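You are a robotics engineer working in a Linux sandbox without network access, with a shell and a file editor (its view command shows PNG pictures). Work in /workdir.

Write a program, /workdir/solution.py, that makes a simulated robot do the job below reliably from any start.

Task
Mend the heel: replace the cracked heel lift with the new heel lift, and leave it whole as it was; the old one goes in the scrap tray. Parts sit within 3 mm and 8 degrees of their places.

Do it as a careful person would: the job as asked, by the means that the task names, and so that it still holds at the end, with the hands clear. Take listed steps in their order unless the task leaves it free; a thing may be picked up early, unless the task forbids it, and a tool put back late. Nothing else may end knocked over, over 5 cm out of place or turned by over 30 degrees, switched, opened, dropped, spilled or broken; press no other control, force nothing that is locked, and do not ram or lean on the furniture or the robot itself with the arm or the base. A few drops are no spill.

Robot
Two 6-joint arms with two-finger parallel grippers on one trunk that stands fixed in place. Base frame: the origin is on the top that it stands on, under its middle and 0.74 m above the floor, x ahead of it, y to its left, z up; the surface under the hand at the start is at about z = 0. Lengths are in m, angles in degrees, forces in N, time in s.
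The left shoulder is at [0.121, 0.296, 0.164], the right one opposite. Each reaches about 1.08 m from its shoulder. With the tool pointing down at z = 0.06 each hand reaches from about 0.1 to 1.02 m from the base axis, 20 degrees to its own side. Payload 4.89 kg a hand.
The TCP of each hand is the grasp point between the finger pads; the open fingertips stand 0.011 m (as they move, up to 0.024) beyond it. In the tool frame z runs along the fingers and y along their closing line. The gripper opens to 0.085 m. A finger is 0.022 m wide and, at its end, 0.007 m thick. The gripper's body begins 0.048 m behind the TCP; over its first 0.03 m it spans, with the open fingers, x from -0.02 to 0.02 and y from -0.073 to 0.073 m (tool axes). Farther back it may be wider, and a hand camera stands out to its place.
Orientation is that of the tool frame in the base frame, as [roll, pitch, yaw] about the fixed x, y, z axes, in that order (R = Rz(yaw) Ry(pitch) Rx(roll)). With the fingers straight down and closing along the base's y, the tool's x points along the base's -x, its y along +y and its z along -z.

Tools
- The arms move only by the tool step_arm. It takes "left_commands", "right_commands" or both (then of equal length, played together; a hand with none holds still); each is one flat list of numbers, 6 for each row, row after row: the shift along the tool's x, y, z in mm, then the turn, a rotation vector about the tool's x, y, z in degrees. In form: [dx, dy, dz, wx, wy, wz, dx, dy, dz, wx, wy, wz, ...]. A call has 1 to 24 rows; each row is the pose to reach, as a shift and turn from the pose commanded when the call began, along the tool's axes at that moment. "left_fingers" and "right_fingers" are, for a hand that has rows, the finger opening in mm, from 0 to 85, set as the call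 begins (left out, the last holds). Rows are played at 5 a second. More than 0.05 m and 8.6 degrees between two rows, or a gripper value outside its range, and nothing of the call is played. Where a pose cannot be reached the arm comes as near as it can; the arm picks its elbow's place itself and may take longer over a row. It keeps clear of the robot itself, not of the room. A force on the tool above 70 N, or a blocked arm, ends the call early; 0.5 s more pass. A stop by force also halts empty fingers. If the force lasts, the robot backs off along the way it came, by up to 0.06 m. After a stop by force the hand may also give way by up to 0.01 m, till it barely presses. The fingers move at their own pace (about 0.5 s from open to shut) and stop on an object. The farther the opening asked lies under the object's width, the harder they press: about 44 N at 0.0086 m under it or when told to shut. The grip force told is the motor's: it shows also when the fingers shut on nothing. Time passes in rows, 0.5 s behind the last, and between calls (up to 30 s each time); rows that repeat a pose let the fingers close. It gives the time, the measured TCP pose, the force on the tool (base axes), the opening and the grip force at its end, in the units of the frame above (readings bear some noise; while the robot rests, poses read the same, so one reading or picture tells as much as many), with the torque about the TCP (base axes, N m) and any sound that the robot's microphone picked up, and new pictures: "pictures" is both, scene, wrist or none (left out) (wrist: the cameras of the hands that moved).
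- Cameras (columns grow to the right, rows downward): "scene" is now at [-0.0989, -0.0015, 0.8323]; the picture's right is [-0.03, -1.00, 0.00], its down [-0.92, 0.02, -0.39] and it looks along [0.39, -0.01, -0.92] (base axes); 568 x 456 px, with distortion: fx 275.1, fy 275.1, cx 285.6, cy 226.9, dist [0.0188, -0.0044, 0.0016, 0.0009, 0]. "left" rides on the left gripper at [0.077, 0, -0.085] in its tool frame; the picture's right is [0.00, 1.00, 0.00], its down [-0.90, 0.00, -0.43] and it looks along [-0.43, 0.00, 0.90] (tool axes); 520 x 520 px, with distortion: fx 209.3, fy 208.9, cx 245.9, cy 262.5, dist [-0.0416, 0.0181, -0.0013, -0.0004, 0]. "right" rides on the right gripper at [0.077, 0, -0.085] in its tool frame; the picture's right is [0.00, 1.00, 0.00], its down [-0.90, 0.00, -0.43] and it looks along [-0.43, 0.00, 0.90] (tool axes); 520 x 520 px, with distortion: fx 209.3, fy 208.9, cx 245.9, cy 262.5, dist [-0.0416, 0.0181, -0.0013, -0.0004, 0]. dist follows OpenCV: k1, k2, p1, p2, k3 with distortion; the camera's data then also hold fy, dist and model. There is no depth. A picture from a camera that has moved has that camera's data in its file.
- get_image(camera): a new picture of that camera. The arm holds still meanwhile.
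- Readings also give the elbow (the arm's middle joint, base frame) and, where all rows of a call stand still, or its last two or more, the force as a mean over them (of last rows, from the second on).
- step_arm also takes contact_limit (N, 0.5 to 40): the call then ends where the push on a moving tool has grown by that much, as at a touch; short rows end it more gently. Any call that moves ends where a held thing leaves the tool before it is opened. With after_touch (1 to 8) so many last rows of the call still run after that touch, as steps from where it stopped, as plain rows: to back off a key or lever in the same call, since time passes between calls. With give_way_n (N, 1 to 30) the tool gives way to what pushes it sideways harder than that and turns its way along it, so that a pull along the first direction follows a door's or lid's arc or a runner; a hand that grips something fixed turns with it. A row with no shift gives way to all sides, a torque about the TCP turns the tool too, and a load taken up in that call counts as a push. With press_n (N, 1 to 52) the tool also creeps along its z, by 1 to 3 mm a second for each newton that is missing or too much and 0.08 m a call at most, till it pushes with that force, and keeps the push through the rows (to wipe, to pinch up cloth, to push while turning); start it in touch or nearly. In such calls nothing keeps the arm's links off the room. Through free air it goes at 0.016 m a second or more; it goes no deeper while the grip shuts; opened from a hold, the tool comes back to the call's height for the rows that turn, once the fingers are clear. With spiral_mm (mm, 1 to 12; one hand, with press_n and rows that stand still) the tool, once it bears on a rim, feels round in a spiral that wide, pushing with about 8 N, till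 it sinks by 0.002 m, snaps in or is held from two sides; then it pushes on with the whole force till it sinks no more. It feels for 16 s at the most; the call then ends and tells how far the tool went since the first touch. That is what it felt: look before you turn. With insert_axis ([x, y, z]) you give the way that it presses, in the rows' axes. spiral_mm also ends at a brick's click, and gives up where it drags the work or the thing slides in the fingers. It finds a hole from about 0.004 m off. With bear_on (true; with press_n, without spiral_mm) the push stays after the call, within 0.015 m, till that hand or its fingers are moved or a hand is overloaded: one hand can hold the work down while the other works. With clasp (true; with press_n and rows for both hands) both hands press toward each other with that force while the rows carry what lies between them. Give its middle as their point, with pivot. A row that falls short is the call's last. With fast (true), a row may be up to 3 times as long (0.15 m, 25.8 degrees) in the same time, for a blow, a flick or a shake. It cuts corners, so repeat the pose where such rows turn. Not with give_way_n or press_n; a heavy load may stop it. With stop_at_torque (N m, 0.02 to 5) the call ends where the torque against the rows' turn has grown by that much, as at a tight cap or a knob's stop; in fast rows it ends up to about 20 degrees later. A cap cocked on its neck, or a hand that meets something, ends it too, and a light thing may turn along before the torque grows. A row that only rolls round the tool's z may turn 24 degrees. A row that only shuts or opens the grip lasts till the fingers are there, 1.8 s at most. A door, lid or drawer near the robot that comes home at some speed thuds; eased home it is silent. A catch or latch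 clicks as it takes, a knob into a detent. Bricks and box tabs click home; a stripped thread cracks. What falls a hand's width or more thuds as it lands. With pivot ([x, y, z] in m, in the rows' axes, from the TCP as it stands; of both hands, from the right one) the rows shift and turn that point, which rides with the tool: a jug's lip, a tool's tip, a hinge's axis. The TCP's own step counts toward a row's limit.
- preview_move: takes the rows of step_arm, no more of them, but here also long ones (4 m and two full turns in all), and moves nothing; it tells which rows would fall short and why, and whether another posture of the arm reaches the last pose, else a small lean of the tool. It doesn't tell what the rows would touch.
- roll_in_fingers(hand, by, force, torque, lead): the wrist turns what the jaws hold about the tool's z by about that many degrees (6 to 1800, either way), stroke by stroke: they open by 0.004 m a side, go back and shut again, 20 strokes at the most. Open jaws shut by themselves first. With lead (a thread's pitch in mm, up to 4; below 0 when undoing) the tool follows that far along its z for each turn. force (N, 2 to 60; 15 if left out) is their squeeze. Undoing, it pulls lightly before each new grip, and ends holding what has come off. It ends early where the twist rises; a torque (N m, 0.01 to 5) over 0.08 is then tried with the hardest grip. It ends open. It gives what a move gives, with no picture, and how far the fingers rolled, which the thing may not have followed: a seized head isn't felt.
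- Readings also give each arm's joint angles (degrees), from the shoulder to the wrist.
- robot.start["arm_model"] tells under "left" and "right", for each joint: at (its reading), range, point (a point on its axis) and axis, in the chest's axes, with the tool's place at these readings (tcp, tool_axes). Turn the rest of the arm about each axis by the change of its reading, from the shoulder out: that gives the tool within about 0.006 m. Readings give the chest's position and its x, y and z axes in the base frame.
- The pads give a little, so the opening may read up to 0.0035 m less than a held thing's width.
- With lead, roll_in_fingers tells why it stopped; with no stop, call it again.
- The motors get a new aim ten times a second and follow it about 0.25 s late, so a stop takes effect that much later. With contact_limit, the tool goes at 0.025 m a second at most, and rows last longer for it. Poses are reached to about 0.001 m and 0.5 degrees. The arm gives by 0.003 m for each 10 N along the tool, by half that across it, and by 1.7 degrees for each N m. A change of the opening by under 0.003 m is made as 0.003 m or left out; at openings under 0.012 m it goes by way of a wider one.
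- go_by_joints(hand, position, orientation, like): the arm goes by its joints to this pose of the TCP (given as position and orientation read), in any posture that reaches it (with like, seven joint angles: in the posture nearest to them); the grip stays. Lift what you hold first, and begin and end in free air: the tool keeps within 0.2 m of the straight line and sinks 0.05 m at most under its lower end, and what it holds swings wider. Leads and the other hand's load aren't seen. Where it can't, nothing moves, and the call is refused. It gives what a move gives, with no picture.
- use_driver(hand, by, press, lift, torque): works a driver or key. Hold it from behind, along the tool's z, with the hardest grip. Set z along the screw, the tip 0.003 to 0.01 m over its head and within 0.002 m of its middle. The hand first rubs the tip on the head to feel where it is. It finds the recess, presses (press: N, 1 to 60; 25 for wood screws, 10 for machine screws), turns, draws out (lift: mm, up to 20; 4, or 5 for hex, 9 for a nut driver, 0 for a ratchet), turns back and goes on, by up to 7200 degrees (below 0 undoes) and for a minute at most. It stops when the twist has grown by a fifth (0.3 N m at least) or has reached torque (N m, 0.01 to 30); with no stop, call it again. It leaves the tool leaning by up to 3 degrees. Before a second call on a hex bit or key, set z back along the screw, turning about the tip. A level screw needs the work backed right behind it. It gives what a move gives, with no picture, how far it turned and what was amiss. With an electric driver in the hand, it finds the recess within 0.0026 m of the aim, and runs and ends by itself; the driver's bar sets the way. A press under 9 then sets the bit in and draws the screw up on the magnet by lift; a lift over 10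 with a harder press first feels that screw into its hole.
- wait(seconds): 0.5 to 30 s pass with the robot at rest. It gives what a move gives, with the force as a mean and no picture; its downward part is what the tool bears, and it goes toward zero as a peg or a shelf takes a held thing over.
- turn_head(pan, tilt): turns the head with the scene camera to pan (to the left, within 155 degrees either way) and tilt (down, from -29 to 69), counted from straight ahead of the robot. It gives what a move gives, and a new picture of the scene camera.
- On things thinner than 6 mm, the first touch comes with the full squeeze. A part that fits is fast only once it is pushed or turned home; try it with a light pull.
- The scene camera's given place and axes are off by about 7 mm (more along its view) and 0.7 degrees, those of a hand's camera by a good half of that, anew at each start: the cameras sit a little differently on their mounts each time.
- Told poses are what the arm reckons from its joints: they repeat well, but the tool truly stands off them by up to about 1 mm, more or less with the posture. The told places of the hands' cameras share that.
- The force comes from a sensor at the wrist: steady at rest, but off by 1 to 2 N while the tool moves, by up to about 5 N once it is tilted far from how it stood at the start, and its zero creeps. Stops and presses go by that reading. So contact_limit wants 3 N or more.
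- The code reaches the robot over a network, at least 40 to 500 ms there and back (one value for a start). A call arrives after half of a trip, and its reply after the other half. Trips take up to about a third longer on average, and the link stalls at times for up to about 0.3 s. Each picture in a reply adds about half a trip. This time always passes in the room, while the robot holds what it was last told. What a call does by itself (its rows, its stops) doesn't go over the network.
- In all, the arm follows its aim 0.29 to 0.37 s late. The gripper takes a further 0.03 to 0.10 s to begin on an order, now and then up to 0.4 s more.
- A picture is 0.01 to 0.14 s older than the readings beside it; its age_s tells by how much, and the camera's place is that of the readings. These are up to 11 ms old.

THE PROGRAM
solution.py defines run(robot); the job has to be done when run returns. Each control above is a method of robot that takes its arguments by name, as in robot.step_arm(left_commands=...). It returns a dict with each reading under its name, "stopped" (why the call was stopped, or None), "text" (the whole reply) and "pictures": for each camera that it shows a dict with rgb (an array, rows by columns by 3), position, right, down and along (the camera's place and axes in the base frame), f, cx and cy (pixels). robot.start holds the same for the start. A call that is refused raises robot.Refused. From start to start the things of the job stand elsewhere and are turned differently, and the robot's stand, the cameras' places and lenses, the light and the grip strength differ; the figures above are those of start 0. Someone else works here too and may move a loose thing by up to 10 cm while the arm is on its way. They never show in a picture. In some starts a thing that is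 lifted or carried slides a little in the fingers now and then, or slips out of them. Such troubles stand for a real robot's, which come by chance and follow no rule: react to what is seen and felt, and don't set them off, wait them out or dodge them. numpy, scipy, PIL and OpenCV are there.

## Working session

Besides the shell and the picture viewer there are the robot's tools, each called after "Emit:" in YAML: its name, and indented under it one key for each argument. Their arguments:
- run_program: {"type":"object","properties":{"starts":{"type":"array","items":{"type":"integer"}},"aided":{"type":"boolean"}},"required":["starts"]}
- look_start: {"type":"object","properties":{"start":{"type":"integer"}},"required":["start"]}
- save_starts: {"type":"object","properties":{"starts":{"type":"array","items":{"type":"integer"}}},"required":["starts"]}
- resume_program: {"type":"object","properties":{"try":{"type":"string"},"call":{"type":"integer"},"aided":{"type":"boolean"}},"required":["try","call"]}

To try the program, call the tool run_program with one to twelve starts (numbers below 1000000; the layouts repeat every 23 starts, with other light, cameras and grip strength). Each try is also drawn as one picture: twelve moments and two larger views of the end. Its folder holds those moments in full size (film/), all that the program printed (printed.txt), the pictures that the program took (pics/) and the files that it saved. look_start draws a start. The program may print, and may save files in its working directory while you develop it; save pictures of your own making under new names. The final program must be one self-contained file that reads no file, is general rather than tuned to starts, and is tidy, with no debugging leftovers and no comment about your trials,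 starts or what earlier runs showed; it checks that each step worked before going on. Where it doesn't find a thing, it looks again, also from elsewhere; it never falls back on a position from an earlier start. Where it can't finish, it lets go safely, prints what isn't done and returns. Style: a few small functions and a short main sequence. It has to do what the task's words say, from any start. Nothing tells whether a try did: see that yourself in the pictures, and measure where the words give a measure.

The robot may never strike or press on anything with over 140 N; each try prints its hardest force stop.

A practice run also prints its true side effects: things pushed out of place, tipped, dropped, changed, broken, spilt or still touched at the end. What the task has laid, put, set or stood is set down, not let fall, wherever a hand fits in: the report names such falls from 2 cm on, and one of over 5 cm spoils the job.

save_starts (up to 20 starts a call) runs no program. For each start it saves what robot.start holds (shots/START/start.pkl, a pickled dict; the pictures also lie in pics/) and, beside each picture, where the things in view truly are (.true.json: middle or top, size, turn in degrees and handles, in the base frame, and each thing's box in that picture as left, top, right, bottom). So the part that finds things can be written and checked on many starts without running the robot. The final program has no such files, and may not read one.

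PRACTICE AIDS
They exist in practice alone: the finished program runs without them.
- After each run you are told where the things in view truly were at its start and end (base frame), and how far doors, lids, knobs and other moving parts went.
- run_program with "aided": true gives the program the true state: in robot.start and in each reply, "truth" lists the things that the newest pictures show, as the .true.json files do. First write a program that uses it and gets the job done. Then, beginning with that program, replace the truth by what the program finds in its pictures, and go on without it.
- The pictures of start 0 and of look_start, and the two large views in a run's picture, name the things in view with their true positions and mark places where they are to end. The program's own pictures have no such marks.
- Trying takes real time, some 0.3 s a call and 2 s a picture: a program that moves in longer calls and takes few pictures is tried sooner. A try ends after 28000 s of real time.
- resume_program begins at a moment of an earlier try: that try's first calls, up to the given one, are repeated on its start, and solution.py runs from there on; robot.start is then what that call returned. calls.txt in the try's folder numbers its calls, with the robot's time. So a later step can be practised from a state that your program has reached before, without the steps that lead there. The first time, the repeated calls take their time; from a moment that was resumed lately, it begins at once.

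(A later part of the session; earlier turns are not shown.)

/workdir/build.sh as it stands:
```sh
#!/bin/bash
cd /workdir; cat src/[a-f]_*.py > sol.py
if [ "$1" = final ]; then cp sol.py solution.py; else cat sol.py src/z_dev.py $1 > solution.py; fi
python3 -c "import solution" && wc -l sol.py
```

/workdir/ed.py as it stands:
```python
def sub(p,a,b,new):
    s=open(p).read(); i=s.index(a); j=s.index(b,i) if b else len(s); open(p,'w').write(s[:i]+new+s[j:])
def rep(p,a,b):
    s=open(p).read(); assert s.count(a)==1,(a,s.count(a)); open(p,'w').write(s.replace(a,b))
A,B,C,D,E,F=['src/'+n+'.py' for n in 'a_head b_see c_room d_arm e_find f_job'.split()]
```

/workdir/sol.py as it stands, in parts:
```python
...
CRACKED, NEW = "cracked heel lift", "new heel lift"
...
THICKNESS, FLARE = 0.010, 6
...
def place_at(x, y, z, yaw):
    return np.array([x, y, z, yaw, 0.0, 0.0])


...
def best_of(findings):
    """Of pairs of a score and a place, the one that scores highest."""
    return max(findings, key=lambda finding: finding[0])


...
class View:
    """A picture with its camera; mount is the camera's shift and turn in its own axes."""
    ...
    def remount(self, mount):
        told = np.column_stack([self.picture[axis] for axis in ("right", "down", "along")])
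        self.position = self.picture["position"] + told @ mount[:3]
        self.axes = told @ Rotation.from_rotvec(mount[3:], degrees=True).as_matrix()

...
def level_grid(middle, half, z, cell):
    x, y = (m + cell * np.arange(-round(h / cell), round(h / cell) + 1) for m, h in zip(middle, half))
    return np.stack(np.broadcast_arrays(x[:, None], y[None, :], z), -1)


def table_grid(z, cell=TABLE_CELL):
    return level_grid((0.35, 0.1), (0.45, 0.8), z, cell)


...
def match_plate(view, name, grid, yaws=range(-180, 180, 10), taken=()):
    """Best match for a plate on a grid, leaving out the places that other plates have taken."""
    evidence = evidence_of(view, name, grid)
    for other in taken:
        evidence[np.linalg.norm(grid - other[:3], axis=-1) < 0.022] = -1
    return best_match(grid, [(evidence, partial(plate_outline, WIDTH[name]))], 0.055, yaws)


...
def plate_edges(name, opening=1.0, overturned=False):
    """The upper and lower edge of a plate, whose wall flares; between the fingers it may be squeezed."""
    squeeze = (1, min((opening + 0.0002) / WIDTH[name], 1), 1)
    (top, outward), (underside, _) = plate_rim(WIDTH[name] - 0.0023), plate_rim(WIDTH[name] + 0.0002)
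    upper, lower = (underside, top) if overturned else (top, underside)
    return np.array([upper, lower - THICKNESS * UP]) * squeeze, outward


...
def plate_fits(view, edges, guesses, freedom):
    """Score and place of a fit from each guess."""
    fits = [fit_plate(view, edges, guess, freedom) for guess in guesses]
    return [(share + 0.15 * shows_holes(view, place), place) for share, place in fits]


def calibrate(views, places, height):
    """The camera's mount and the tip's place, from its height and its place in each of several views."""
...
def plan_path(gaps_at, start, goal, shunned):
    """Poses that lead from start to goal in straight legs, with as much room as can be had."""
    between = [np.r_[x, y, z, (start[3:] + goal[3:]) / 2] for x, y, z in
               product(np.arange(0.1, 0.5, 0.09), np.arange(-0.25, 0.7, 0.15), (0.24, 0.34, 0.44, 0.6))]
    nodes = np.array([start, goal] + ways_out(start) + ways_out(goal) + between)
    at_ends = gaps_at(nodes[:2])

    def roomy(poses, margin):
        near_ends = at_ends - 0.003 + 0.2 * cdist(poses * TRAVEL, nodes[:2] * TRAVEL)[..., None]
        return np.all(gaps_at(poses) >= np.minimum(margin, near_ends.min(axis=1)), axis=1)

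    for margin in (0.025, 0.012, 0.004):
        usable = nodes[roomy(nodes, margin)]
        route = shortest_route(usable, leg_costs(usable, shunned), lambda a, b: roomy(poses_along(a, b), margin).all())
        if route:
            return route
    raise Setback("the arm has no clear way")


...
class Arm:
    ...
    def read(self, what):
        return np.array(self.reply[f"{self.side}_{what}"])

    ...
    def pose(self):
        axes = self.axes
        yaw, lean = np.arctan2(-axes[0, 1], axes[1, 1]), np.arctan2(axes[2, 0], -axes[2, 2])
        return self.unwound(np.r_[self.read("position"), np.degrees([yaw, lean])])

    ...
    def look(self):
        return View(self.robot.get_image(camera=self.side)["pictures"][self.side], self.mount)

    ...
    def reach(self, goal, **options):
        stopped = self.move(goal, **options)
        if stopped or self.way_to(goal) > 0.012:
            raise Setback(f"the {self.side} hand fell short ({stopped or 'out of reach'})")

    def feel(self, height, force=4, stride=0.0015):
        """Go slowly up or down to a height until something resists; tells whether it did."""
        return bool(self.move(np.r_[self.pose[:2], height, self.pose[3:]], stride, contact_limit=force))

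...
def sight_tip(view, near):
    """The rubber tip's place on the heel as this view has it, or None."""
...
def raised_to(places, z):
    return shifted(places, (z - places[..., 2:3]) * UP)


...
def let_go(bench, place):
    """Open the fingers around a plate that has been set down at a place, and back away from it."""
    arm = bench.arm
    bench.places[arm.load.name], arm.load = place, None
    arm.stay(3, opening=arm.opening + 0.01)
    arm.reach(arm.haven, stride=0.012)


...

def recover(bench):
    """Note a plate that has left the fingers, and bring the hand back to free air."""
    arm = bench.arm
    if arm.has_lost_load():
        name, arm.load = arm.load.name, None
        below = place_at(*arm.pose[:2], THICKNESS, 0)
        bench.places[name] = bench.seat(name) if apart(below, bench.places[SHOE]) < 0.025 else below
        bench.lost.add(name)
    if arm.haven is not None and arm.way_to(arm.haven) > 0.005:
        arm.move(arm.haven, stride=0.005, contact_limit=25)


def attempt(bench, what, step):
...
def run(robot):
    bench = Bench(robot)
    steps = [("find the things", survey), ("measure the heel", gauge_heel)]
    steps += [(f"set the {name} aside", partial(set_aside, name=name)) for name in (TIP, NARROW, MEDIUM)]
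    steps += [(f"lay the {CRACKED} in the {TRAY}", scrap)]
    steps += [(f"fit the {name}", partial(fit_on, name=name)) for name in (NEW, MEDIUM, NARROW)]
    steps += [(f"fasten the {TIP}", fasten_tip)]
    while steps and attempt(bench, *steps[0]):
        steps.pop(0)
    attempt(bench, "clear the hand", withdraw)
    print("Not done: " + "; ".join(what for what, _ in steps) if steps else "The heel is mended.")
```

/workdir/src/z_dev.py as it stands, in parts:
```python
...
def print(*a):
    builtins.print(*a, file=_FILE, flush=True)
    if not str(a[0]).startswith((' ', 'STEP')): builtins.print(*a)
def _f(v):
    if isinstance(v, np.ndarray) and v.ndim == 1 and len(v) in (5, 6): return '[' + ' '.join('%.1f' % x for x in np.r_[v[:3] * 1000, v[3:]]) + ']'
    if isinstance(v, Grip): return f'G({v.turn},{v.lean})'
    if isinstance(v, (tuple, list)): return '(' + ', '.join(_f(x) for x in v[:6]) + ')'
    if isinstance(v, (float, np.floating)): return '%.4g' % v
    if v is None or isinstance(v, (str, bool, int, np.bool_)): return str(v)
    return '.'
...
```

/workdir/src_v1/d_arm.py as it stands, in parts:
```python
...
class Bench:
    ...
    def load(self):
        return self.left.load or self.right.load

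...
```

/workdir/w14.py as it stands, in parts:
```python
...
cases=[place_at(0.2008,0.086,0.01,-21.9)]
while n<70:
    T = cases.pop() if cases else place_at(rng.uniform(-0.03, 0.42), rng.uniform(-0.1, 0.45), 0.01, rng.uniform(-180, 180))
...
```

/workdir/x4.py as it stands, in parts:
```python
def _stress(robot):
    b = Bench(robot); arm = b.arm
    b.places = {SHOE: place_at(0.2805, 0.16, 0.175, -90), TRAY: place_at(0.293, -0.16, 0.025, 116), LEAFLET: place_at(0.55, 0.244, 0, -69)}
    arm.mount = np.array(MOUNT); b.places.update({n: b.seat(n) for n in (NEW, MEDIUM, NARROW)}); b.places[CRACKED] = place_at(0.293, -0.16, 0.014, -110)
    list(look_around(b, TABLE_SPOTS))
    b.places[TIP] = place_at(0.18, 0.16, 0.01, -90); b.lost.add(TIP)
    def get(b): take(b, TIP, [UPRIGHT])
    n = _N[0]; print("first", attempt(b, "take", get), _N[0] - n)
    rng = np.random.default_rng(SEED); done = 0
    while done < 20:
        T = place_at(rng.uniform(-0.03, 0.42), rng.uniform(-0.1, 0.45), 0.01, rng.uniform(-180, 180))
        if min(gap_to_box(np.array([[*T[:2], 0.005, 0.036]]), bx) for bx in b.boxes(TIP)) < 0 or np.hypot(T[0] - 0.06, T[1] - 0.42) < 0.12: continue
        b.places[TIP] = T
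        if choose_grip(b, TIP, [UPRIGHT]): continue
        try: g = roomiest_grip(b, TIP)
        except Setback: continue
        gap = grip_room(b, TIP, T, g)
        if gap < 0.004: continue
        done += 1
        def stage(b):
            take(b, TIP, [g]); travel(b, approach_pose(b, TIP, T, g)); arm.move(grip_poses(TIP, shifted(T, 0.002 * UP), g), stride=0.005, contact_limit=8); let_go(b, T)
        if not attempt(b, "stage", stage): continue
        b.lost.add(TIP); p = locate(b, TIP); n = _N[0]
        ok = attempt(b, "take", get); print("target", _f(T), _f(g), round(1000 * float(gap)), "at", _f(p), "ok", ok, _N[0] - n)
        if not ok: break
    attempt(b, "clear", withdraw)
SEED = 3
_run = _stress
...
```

```bash
cd /workdir && python3 - <<'E'
from ed import *
rep(C,'for margin in (0.025, 0.012, 0.004):','for margin in (0.025, 0.012, 0.004, 0.0):')
rep(F,'''def recover(bench):''','''def set_down_below(bench):
    """Lower a plate that cannot be carried anywhere until it is borne, and let go of it."""
    arm = bench.arm
    if arm.load:
        arm.haven = arm.pose
        arm.feel(0.0, stride=0.003)
        let_go(bench, place_at(*arm.pose[:2], THICKNESS, 0))


def recover(bench):''')
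rep(F,'''    attempt(bench, "clear the hand", withdraw)
''','''    if not attempt(bench, "clear the hand", withdraw):
        attempt(bench, "let go", set_down_below)
''')
s=open('x4.py').read()
a=s.index('    rng = np.random'); b=s.index('SEED = 3')
open('x5.py','w').write(s[:a]+'''    arm.reach(raised_to(arm.pose, 0.22)); arm.haven = None
    print(attempt(b, "let go", set_down_below), arm.load, _f(arm.pose))
    print(attempt(b, "tip", fasten_tip), attempt(b, "clear", withdraw))
'''+s[b:])
E
sed -i 's/place_at(0.2805, 0.16, 0.175, -90)/place_at(0.2795, 0.16055, 0.1753, -90)/' x5.py; ./build.sh x5.py; sed -i 's/while n<70/while n<1/' w14.py; python3 w14.py 0 | grep -v before
```

```text
1267 sol.py
1 {'old': [1, 1.7], 'new': [1, 1.7]}
```

Emit:
resume_program:
  try: "024_start80463"
  call: 160

```text
start 80463: the program ran to its end; ended at 526 s after 72 calls; force stops 0; side effects: none; picture: runs/035_start80463/film.png
truly, at the start (base frame, m): new heel lift middle [0.112, -0.073, 0.005], turned 145.0 degrees; medium heel lift middle [0.28, 0.16, 0.15], turned -90.0 degrees; narrow heel lift middle [0.28, 0.16, 0.16], turned -90.0 degrees; rubber heel tip middle [0.28, 0.16, 0.17], turned -90.0 degrees; cracked heel lift middle [0.28, 0.16, 0.14], turned -90.0 degrees; heel scrap top [0.293, -0.16, 0.004], turned 116.0 degrees; leaflet middle [0.55, 0.244, 0.133], turned -69.0 degrees; scrap tray middle [0.293, -0.16, 0.013], turned 116.0 degrees
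truly, at the end (base frame, m): new heel lift middle [0.28, 0.159, 0.14], turned -90.0 degrees; medium heel lift middle [0.28, 0.16, 0.15], turned -90.0 degrees; narrow heel lift middle [0.28, 0.159, 0.16], turned -90.0 degrees; rubber heel tip middle [0.28, 0.16, 0.17], turned -90.0 degrees; cracked heel lift middle [0.293, -0.161, 0.009], turned -110.0 degrees; heel scrap top [0.293, -0.16, 0.004], turned 116.0 degrees; leaflet middle [0.55, 0.244, 0.133], turned -69.0 degrees
first True 22
True None [-3.5 149.8 220.0 27.8 -0.1]
True True
```

```bash
cd /workdir && ./build.sh final && cp solution.py sol_final2.py && awk 'length>120' solution.py | wc -l; grep -c "truth\|pickle\|open(" solution.py
```

```text
1267 sol.py
0
0
```

Emit:
run_program:
  starts: [391853,493854,912631,260550,401253,572174,108927,603820,263442,15751,768701,229257]
  aided: false

```text
start 391853: the program ran to its end; ended at 323 s after 176 calls; force stops 0; side effects: none; picture: runs/036_start391853/film.png
truly, at the start (base frame, m): new heel lift middle [0.25, -0.068, 0.005], turned 70.0 degrees; medium heel lift middle [0.23, 0.21, 0.15], turned -90.0 degrees; narrow heel lift middle [0.23, 0.21, 0.16], turned -90.0 degrees; rubber heel tip middle [0.23, 0.21, 0.17], turned -90.0 degrees; cracked heel lift middle [0.23, 0.21, 0.14], turned -90.0 degrees; heel scrap top [0.225, -0.212, 0.004], turned 55.0 degrees; leaflet middle [0.442, 0.263, 0.133], turned -104.0 degrees; rolled belt middle [0.63, 0.67, 0.017], turned 53.0 degrees
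truly, at the end (base frame, m): new heel lift middle [0.23, 0.21, 0.14], turned -91.0 degrees; medium heel lift middle [0.23, 0.21, 0.15], turned -91.0 degrees; narrow heel lift middle [0.23, 0.209, 0.16], turned -90.0 degrees; rubber heel tip middle [0.23, 0.21, 0.17], turned -90.0 degrees; cracked heel lift middle [0.223, -0.213, 0.009], turned -80.0 degrees; heel scrap top [0.225, -0.212, 0.004], turned 55.0 degrees; leaflet middle [0.442, 0.263, 0.133], turned -104.0 degrees
The heel is mended.

start 493854: the program ran to its end; ended at 394 s after 185 calls; force stops 0; side effects: none; picture: runs/036_start493854/film.png
truly, at the start (base frame, m): new heel lift middle [0.34, -0.18, 0.005], turned -66.0 degrees; medium heel lift middle [0.28, 0.16, 0.15], turned -90.0 degrees; narrow heel lift middle [0.28, 0.16, 0.16], turned -90.0 degrees; rubber heel tip middle [0.28, 0.16, 0.17], turned -90.0 degrees; cracked heel lift middle [0.28, 0.16, 0.14], turned -90.0 degrees; heel scrap top [0.501, -0.113, 0.004], turned -51.0 degrees; scrap tray middle [0.501, -0.113, 0.013], turned -51.0 degrees; rolled belt middle [0.68, 0.62, 0.017], turned 53.0 degrees; leaflet middle [0.541, 0.213, 0.133], turned -100.0 degrees
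truly, at the end (base frame, m): new heel lift middle [0.28, 0.16, 0.14], turned -91.0 degrees; medium heel lift middle [0.28, 0.16, 0.15], turned -91.0 degrees; narrow heel lift middle [0.28, 0.16, 0.16], turned -90.0 degrees; rubber heel tip middle [0.28, 0.16, 0.17], turned -90.0 degrees; cracked heel lift middle [0.498, -0.112, 0.009], turned 85.0 degrees; heel scrap top [0.501, -0.113, 0.004], turned -51.0 degrees; leaflet middle [0.541, 0.213, 0.133], turned -100.0 degrees
fasten the rubber heel tip: the fingers have not closed on the rubber heel tip
The heel is mended.

start 912631: the program ran to its end; ended at 423 s after 219 calls; force stops 0; side effects: none; picture: runs/036_start912631/film.png
truly, at the start (base frame, m): new heel lift middle [0.131, 0.164, 0.005], turned -131.0 degrees; medium heel lift middle [0.23, 0.21, 0.15], turned -90.0 degrees; narrow heel lift middle [0.23, 0.21, 0.16], turned -90.0 degrees; rubber heel tip middle [0.23, 0.21, 0.17], turned -90.0 degrees; cracked heel lift middle [0.23, 0.21, 0.14], turned -90.0 degrees; heel scrap top [0.245, -0.063, 0.004], turned -88.0 degrees; leaflet middle [0.484, 0.161, 0.133], turned -101.0 degrees; scrap tray middle [0.245, -0.063, 0.013], turned -88.0 degrees
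truly, at the end (base frame, m): new heel lift middle [0.23, 0.209, 0.14], turned -90.0 degrees; medium heel lift middle [0.23, 0.21, 0.15], turned -90.0 degrees; narrow heel lift middle [0.23, 0.21, 0.16], turned -91.0 degrees; rubber heel tip middle [0.23, 0.21, 0.17], turned -90.0 degrees; cracked heel lift middle [0.243, -0.08, 0.009], turned 50.0 degrees; heel scrap top [0.245, -0.063, 0.004], turned -88.0 degrees; leaflet middle [0.484, 0.161, 0.133], turned -101.0 degrees
fit the new heel lift: the new heel lift has left the fingers
The heel is mended.

start 260550: the program ran to its end; ended at 339 s after 183 calls; force stops 0; side effects: none; picture: runs/036_start260550/film.png
truly, at the start (base frame, m): new heel lift middle [0.112, 0.002, 0.005], turned 82.0 degrees; medium heel lift middle [0.18, 0.21, 0.15], turned -90.0 degrees; narrow heel lift middle [0.18, 0.21, 0.16], turned -90.0 degrees; rubber heel tip middle [0.18, 0.21, 0.17], turned -90.0 degrees; cracked heel lift middle [0.18, 0.21, 0.14], turned -90.0 degrees; heel scrap top [0.24, -0.198, 0.004], turned -101.0 degrees; leaflet middle [0.518, 0.299, 0.133], turned -92.0 degrees
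truly, at the end (base frame, m): new heel lift middle [0.18, 0.21, 0.14], turned -90.0 degrees; medium heel lift middle [0.18, 0.21, 0.15], turned -90.0 degrees; narrow heel lift middle [0.18, 0.21, 0.16], turned -90.0 degrees; rubber heel tip middle [0.18, 0.21, 0.17], turned -90.0 degrees; cracked heel lift middle [0.239, -0.2, 0.009], turned -145.0 degrees; heel scrap top [0.24, -0.198, 0.004], turned -101.0 degrees; leaflet middle [0.518, 0.299, 0.133], turned -92.0 degrees
The heel is mended.

start 401253: the program ran to its end; ended at 405 s after 216 calls; force stops 0; side effects: none; picture: runs/036_start401253/film.png
truly, at the start (base frame, m): new heel lift middle [0.121, -0.151, 0.005], turned 41.0 degrees; medium heel lift middle [0.23, 0.21, 0.15], turned -90.0 degrees; narrow heel lift middle [0.23, 0.21, 0.16], turned -90.0 degrees; rubber heel tip middle [0.23, 0.21, 0.17], turned -90.0 degrees; cracked heel lift middle [0.23, 0.21, 0.14], turned -90.0 degrees; heel scrap top [0.343, -0.132, 0.004], turned -62.0 degrees; leaflet middle [0.57, 0.094, 0.133], turned -93.0 degrees
truly, at the end (base frame, m): new heel lift middle [0.23, 0.209, 0.14], turned -90.0 degrees; medium heel lift middle [0.231, 0.21, 0.15], turned -90.0 degrees; narrow heel lift middle [0.23, 0.209, 0.16], turned -90.0 degrees; rubber heel tip middle [0.23, 0.21, 0.17], turned -90.0 degrees; cracked heel lift middle [0.338, -0.132, 0.009], turned -105.0 degrees; heel scrap top [0.343, -0.132, 0.004], turned -62.0 degrees; leaflet middle [0.57, 0.094, 0.133], turned -93.0 degrees
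fit the new heel lift: the new heel lift has left the fingers
The heel is mended.

start 572174: the program ran to its end; ended at 358 s after 200 calls; force stops 0; side effects: none; picture: runs/036_start572174/film.png
truly, at the start (base frame, m): new heel lift middle [0.177, -0.336, 0.005], turned -5.0 degrees; medium heel lift middle [0.23, 0.11, 0.15], turned -90.0 degrees; narrow heel lift middle [0.23, 0.11, 0.16], turned -90.0 degrees; rubber heel tip middle [0.23, 0.11, 0.17], turned -90.0 degrees; cracked heel lift middle [0.23, 0.11, 0.14], turned -90.0 degrees; heel scrap top [0.331, -0.078, 0.004], turned -70.0 degrees; leaflet middle [0.557, 0.107, 0.133], turned -84.0 degrees; polish tin lid middle [0.63, -0.38, 0.019], turned -90.0 degrees; polish tin middle [0.63, -0.38, 0.011], turned -90.0 degrees; scrap tray middle [0.331, -0.078, 0.013], turned -70.0 degrees
truly, at the end (base frame, m): new heel lift middle [0.23, 0.11, 0.14], turned -90.0 degrees; medium heel lift middle [0.23, 0.11, 0.15], turned -90.0 degrees; narrow heel lift middle [0.23, 0.11, 0.16], turned -91.0 degrees; rubber heel tip middle [0.23, 0.11, 0.17], turned -90.0 degrees; cracked heel lift middle [0.344, -0.077, 0.009], turned 42.0 degrees; heel scrap top [0.331, -0.078, 0.004], turned -70.0 degrees; leaflet middle [0.557, 0.107, 0.133], turned -84.0 degrees; scrap tray middle [0.331, -0.078, 0.013], turned -70.0 degrees
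fasten the rubber heel tip: the fingers have not closed on the rubber heel tip
The heel is mended.

start 108927: the program ran to its end; ended at 330 s after 188 calls; force stops 0; side effects: none; picture: runs/036_start108927/film.png
truly, at the start (base frame, m): new heel lift middle [0.176, -0.021, 0.005], turned 12.0 degrees; medium heel lift middle [0.33, 0.11, 0.15], turned -90.0 degrees; narrow heel lift middle [0.33, 0.11, 0.16], turned -90.0 degrees; rubber heel tip middle [0.33, 0.11, 0.17], turned -90.0 degrees; cracked heel lift middle [0.33, 0.11, 0.14], turned -90.0 degrees; heel scrap top [0.416, -0.187, 0.004], turned -93.0 degrees; leaflet middle [0.546, 0.238, 0.133], turned -107.0 degrees; scrap tray middle [0.416, -0.187, 0.013], turned -93.0 degrees
truly, at the end (base frame, m): 
lay the cracked heel lift in the scrap tray: the cracked heel lift has left the fingers
The heel is mended.

start 603820: the program ran to its end; ended at 367 s after 185 calls; force stops 0; side effects: none; picture: runs/036_start603820/film.png
truly, at the start (base frame, m): new heel lift middle [0.184, -0.018, 0.005], turned 118.0 degrees; medium heel lift middle [0.18, 0.21, 0.15], turned -90.0 degrees; narrow heel lift middle [0.18, 0.21, 0.16], turned -90.0 degrees; rubber heel tip middle [0.18, 0.21, 0.17], turned -90.0 degrees; cracked heel lift middle [0.18, 0.21, 0.14], turned -90.0 degrees; heel scrap top [0.244, -0.146, 0.004], turned 91.0 degrees; leaflet middle [0.506, 0.204, 0.133], turned -97.0 degrees; scrap tray middle [0.244, -0.146, 0.013], turned 91.0 degrees
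truly, at the end (base frame, m): new heel lift middle [0.18, 0.21, 0.14], turned -91.0 degrees; medium heel lift middle [0.18, 0.21, 0.15], turned -90.0 degrees; narrow heel lift middle [0.18, 0.21, 0.16], turned -90.0 degrees; rubber heel tip middle [0.18, 0.21, 0.17], turned -90.0 degrees; cracked heel lift middle [0.243, -0.147, 0.009], turned -135.0 degrees; heel scrap top [0.244, -0.146, 0.004], turned 91.0 degrees; leaflet middle [0.506, 0.204, 0.133], turned -97.0 degrees
fit the new heel lift: the new heel lift is not felt
The heel is mended.

start 263442: the program ran to its end; ended at 396 s after 198 calls; force stops 0; side effects: none; picture: runs/036_start263442/film.png
truly, at the start (base frame, m): new heel lift middle [0.112, -0.116, 0.005], turned -7.0 degrees; medium heel lift middle [0.23, 0.21, 0.15], turned -90.0 degrees; narrow heel lift middle [0.23, 0.21, 0.16], turned -90.0 degrees; rubber heel tip middle [0.23, 0.21, 0.17], turned -90.0 degrees; cracked heel lift middle [0.23, 0.21, 0.14], turned -90.0 degrees; heel scrap top [0.357, -0.089, 0.004], turned 87.0 degrees; leaflet middle [0.446, 0.301, 0.133], turned -111.0 degrees; scrap tray middle [0.357, -0.089, 0.013], turned 87.0 degrees; polish tin lid middle [0.63, -0.28, 0.019], turned -90.0 degrees; rolled belt middle [0.63, 0.67, 0.017], turned 53.0 degrees
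truly, at the end (base frame, m): new heel lift middle [0.23, 0.21, 0.14], turned -90.0 degrees; medium heel lift middle [0.23, 0.209, 0.15], turned -90.0 degrees; narrow heel lift middle [0.23, 0.209, 0.16], turned -90.0 degrees; rubber heel tip middle [0.23, 0.21, 0.17], turned -90.0 degrees; cracked heel lift middle [0.358, -0.088, 0.009], turned 130.0 degrees; heel scrap top [0.357, -0.089, 0.004], turned 87.0 degrees; leaflet middle [0.446, 0.301, 0.133], turned -111.0 degrees; scrap tray middle [0.357, -0.089, 0.013], turned 87.0 degrees
lay the cracked heel lift in the scrap tray: the cracked heel lift has left the fingers
The heel is mended.

start 15751: the program ran to its end; ended at 339 s after 178 calls; force stops 0; side effects: none; picture: runs/036_start15751/film.png
truly, at the start (base frame, m): new heel lift middle [0.158, -0.106, 0.005], turned 150.0 degrees; medium heel lift middle [0.23, 0.21, 0.15], turned -90.0 degrees; narrow heel lift middle [0.23, 0.21, 0.16], turned -90.0 degrees; rubber heel tip middle [0.23, 0.21, 0.17], turned -90.0 degrees; cracked heel lift middle [0.23, 0.21, 0.14], turned -90.0 degrees; heel scrap top [0.332, -0.128, 0.004], turned -67.0 degrees; leaflet middle [0.461, 0.213, 0.133], turned -78.0 degrees
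truly, at the end (base frame, m): new heel lift middle [0.23, 0.21, 0.14], turned -91.0 degrees; medium heel lift middle [0.23, 0.209, 0.15], turned -90.0 degrees; narrow heel lift middle [0.23, 0.21, 0.16], turned -90.0 degrees; rubber heel tip middle [0.23, 0.21, 0.17], turned -90.0 degrees; cracked heel lift middle [0.331, -0.123, 0.009], turned -108.0 degrees; heel scrap top [0.332, -0.128, 0.004], turned -67.0 degrees; leaflet middle [0.461, 0.213, 0.133], turned -78.0 degrees
The heel is mended.

start 768701: the program ran to its end; ended at 319 s after 184 calls; force stops 0; side effects: none; picture: runs/036_start768701/film.png
truly, at the start (base frame, m): new heel lift middle [0.121, -0.151, 0.005], turned 41.0 degrees; medium heel lift middle [0.23, 0.21, 0.15], turned -90.0 degrees; narrow heel lift middle [0.23, 0.21, 0.16], turned -90.0 degrees; rubber heel tip middle [0.23, 0.21, 0.17], turned -90.0 degrees; cracked heel lift middle [0.23, 0.21, 0.14], turned -90.0 degrees; heel scrap top [0.343, -0.132, 0.004], turned -62.0 degrees; leaflet middle [0.57, 0.094, 0.133], turned -93.0 degrees
truly, at the end (base frame, m): new heel lift middle [0.23, 0.21, 0.14], turned -91.0 degrees; medium heel lift middle [0.23, 0.21, 0.15], turned -90.0 degrees; narrow heel lift middle [0.23, 0.21, 0.16], turned -90.0 degrees; rubber heel tip middle [0.23, 0.21, 0.17], turned -90.0 degrees; cracked heel lift middle [0.342, -0.131, 0.009], turned -105.0 degrees; heel scrap top [0.343, -0.132, 0.004], turned -62.0 degrees; leaflet middle [0.57, 0.094, 0.133], turned -93.0 degrees
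fit the new heel lift: the fingers have not closed on the new heel lift
The heel is mended.

start 229257: the program ran to its end; ended at 305 s after 163 calls; force stops 0; side effects: none; picture: runs/036_start229257/film.png
truly, at the start (base frame, m): new heel lift middle [0.367, 0.102, 0.005], turned 106.0 degrees; medium heel lift middle [0.23, 0.21, 0.15], turned -90.0 degrees; narrow heel lift middle [0.23, 0.21, 0.16], turned -90.0 degrees; rubber heel tip middle [0.23, 0.21, 0.17], turned -90.0 degrees; cracked heel lift middle [0.23, 0.21, 0.14], turned -90.0 degrees; heel scrap top [0.318, -0.165, 0.004], turned -112.0 degrees; leaflet middle [0.576, 0.162, 0.133], turned -98.0 degrees; polish tin lid middle [0.63, -0.28, 0.019], turned -90.0 degrees
truly, at the end (base frame, m): new heel lift middle [0.23, 0.21, 0.14], turned -90.0 degrees; medium heel lift middle [0.23, 0.21, 0.15], turned -90.0 degrees; narrow heel lift middle [0.23, 0.21, 0.16], turned -90.0 degrees; rubber heel tip middle [0.23, 0.21, 0.17], turned -90.0 degrees; cracked heel lift middle [0.314, -0.167, 0.009], turned -65.0 degrees; heel scrap top [0.318, -0.165, 0.004], turned -112.0 degrees; leaflet middle [0.576, 0.162, 0.133], turned -98.0 degrees
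The heel is mended.
```

```bash
cd /workdir && cat > w15.py <<'E'
import cv2, numpy as np, json, glob, sol
def view(f):
    im=cv2.imread(f); j=json.load(open(f[:-3]+'json'))
    pic={k:(np.array(v) if isinstance(v,list) else v) for k,v in j.items()}; pic['rgb']=im[...,::-1]; return sol.View(pic)
if __name__=='__main__':
  for s,name in ((493854,sol.TIP),(572174,sol.TIP),(768701,sol.NEW),(603820,sol.NEW)):
    fs=sorted(glob.glob(f'runs/036_start{s}/pics/*_left.png')); out=[]
    for f in (fs[-9:-2] if name==sol.TIP else fs[17:23]):
        V=view(f); sc,p=sol.match_plate(V,name,sol.table_grid(0.005,0.003))
        if sc>0.7: out.append(f'{f[-12:-9]}(z{V.position[2]:.2f}):{p[0]*1000:.0f},{p[1]*1000:.0f}')
    print(s,name,*out)
  fs=sorted(glob.glob('runs/036_start108927/pics/*_left.png')); ims=[]
  for f in fs[14:19]+fs[-1:]:
    im=cv2.resize(cv2.imread(f)[120:400,110:390],(260,260)); cv2.putText(im,f[-12:-9],(4,16),0,0.55,(255,255,255),2); ims.append(im)
  cv2.imwrite('chk108927.png',np.hstack(ims))
  print('before',np.round(sol.sight_tip(view(fs[13]),sol.place_at(0.33,0.11,0.175,-90)),4), view(fs[13]).position)
E
python3 w15.py
cat > x4.py <<'E'

def run(robot):
    arm = Arm(robot, "left"); out = []
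    def shot(top=60):
        v = arm.look(); out.append(np.asarray(v.picture["rgb"], np.uint8)[top:top + 340, 70:420, ::-1]); return v
    arm.reach(np.array([0.33, 0.11, 0.38, 90, 0])); arm.reach(np.array([0.33, 0.11, 0.215, 90, 0])); v = shot()
    print("tip", sight_tip(v, place_at(0.33, 0.11, 0.175, -90)))
    arm.reach(np.array([0.33, 0.11, 0.25, 90, 0])); arm.reach(np.array([0.33, 0.11, 0.25, 0, 0])); arm.reach(np.array([0.315, 0.11, 0.205, 0, 0])); shot()
    arm.reach(np.array([0.33, 0.11, 0.33, 0, 0])); arm.reach(np.array([0.416, -0.187, 0.33, 90, 0])); arm.reach(np.array([0.416, -0.187, 0.2, 90, 0])); shot()
    cv2.imwrite("endviews.png", np.hstack(out))
E
./build.sh x4.py
```

```text
493854 rubber heel tip 159(z0.30):125,148 161(z0.29):125,148 169(z0.15):125,151 176(z0.32):77,214 180(z0.17):77,214 194(z0.15):125,148
572174 rubber heel tip 170(z0.15):326,202 177(z0.30):332,199 179(z0.29):332,199 186(z0.15):329,199 193(z0.33):401,262 196(z0.15):398,262 209(z0.15):353,277
768701 new heel lift 110(z0.32):119,-149 115(z0.15):122,-155 122(z0.32):59,-158 125(z0.17):62,-155 138(z0.15):101,-203 146(z0.30):74,151
603820 new heel lift 125(z0.33):245,52 137(z0.33):317,-14 143(z0.15):326,-17 150(z0.30):20,151
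before [  0.3302   0.1171   0.1678 -90.2602   0.       0.    ] [0.3342 0.039  0.298 ]
1267 sol.py
```

Emit:
resume_program:
  try: "036_start108927"
  call: 188

```text
start 108927: the program ran to its end; ended at 346 s after 11 calls; force stops 0; side effects: none; picture: runs/037_start108927/film.png
truly, at the start (base frame, m): new heel lift middle [0.176, -0.021, 0.005], turned 12.0 degrees; medium heel lift middle [0.33, 0.11, 0.15], turned -90.0 degrees; narrow heel lift middle [0.33, 0.11, 0.16], turned -90.0 degrees; rubber heel tip middle [0.33, 0.11, 0.17], turned -90.0 degrees; cracked heel lift middle [0.33, 0.11, 0.14], turned -90.0 degrees; heel scrap top [0.416, -0.187, 0.004], turned -93.0 degrees; leaflet middle [0.546, 0.238, 0.133], turned -107.0 degrees; scrap tray middle [0.416, -0.187, 0.013], turned -93.0 degrees
truly, at the end (base frame, m): 
tip [  0.33     0.1165   0.1685 -90.691    0.       0.    ]
```

```bash
cd /workdir && ./build.sh final && cmp solution.py sol_final2.py && python3 -c "
import cv2,numpy as np,glob
a=cv2.imread(glob.glob('runs/037_*/endviews.png')[0]); b=cv2.imread('chk108927.png'); b=cv2.resize(b,(1050,175),interpolation=cv2.INTER_AREA)
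cv2.imwrite('chk108927b.png',np.vstack([a,b]))"
```

```text
1267 sol.py
```

View /workdir/chk108927b.png

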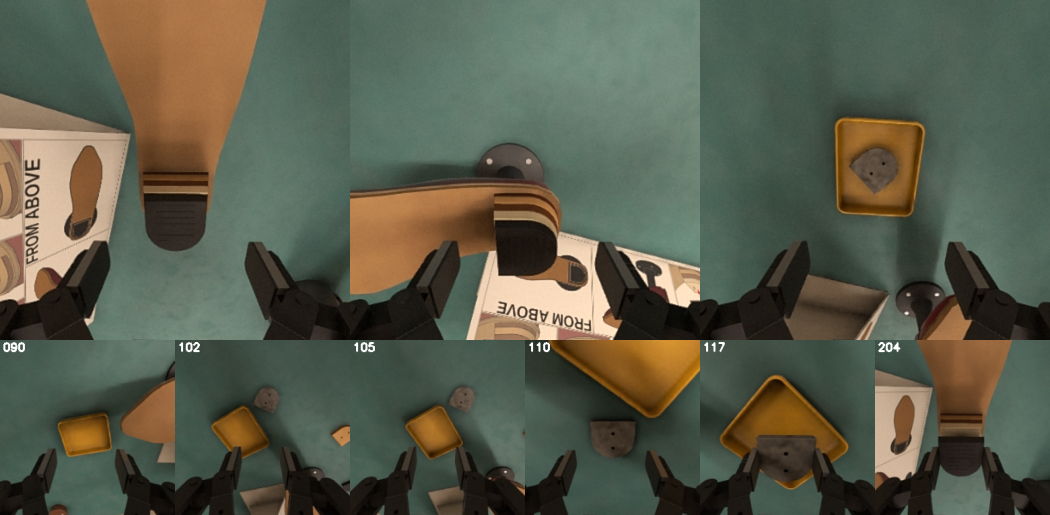

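```bash
cd /workdir && cat > w16.py <<'E'
from w15 import *
from sol import *
for run,heel,tray in (('036_start108927',(0.33,0.11),(0.416,-0.187)),('024_start980521',(0.28,0.16),(0.333,-0.097)),('036_start263442',(0.23,0.21),(0.357,-0.089)),('020_start45',(0.33,0.11),(0.416,-0.187)),('036_start229257',(0.23,0.21),(0.318,-0.165))):
    fs=sorted(glob.glob(f'runs/{run}/pics/*_left.png')); V=[];P=[]
    for f in fs[6:14]:
        v=view(f); p=sight_tip(v,place_at(*heel,0.175,-90))
        if p is not None: V.append(v);P.append(p)
    m,h=calibrate(V,P,0.1753); out=[]
    for f in fs[14:26]:
        v=view(f); v.remount(m)
        if v.position[2]>0.2: continue
        sc,b=match_plate(v,CRACKED,level_grid(tray,(0.04,0.04),0.009,0.0015))
        if sc<0.6: continue
        g=[place_at(*b[:2],0.014,b[3]+t) for t in (0,90,180,270)]
        out.append((f[-12:-9],[round(float(best_of(plate_fits(v,plate_edges(CRACKED,overturned=o),g,(0.01,0.01,0,20,0,0)))[0]),2) for o in (False,True)]))
    print(run,out)
E
python3 w16.py; for f in runs/01[89]*/log.txt; do echo $f $(grep -c LOOK $f) empty $(grep LOOK $f | grep -vc "{") flipped $(grep LOOK $f | grep -o "'[a-z]*': ([^)]*, 1[78][0-9])" | cut -c2-4 | sort | uniq -c | tr '\n' ' '); done
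```

```text
036_start108927 [('123', [0.71, 1.09])]
024_start980521 [('152', [0.66, 0.77])]
036_start263442 [('135', [0.9, 0.9])]
020_start45 [('125', [0.47, 0.88])]
036_start229257 [('109', [0.9, 0.53])]
runs/018_start35/log.txt 43 empty 0 flipped 11 med 6 new 18 rub
runs/018_start46/log.txt 48 empty 7 flipped 27 cra 6 med 15 rub
runs/018_start57/log.txt 57 empty 2 flipped 10 med 6 new
runs/019_start36/log.txt 36 empty 0 flipped
runs/019_start37/log.txt 36 empty 0 flipped
runs/019_start38/log.txt 39 empty 14 flipped 1 med
runs/019_start39/log.txt 41 empty 0 flipped
runs/019_start40/log.txt 41 empty 0 flipped 23 rub
runs/019_start41/log.txt 43 empty 3 flipped 8 new
runs/019_start42/log.txt 48 empty 0 flipped
runs/019_start43/log.txt 46 empty 0 flipped
```

```bash
cd /workdir && cmp solution.py sol_final2.py && echo same
```

```text
same
```

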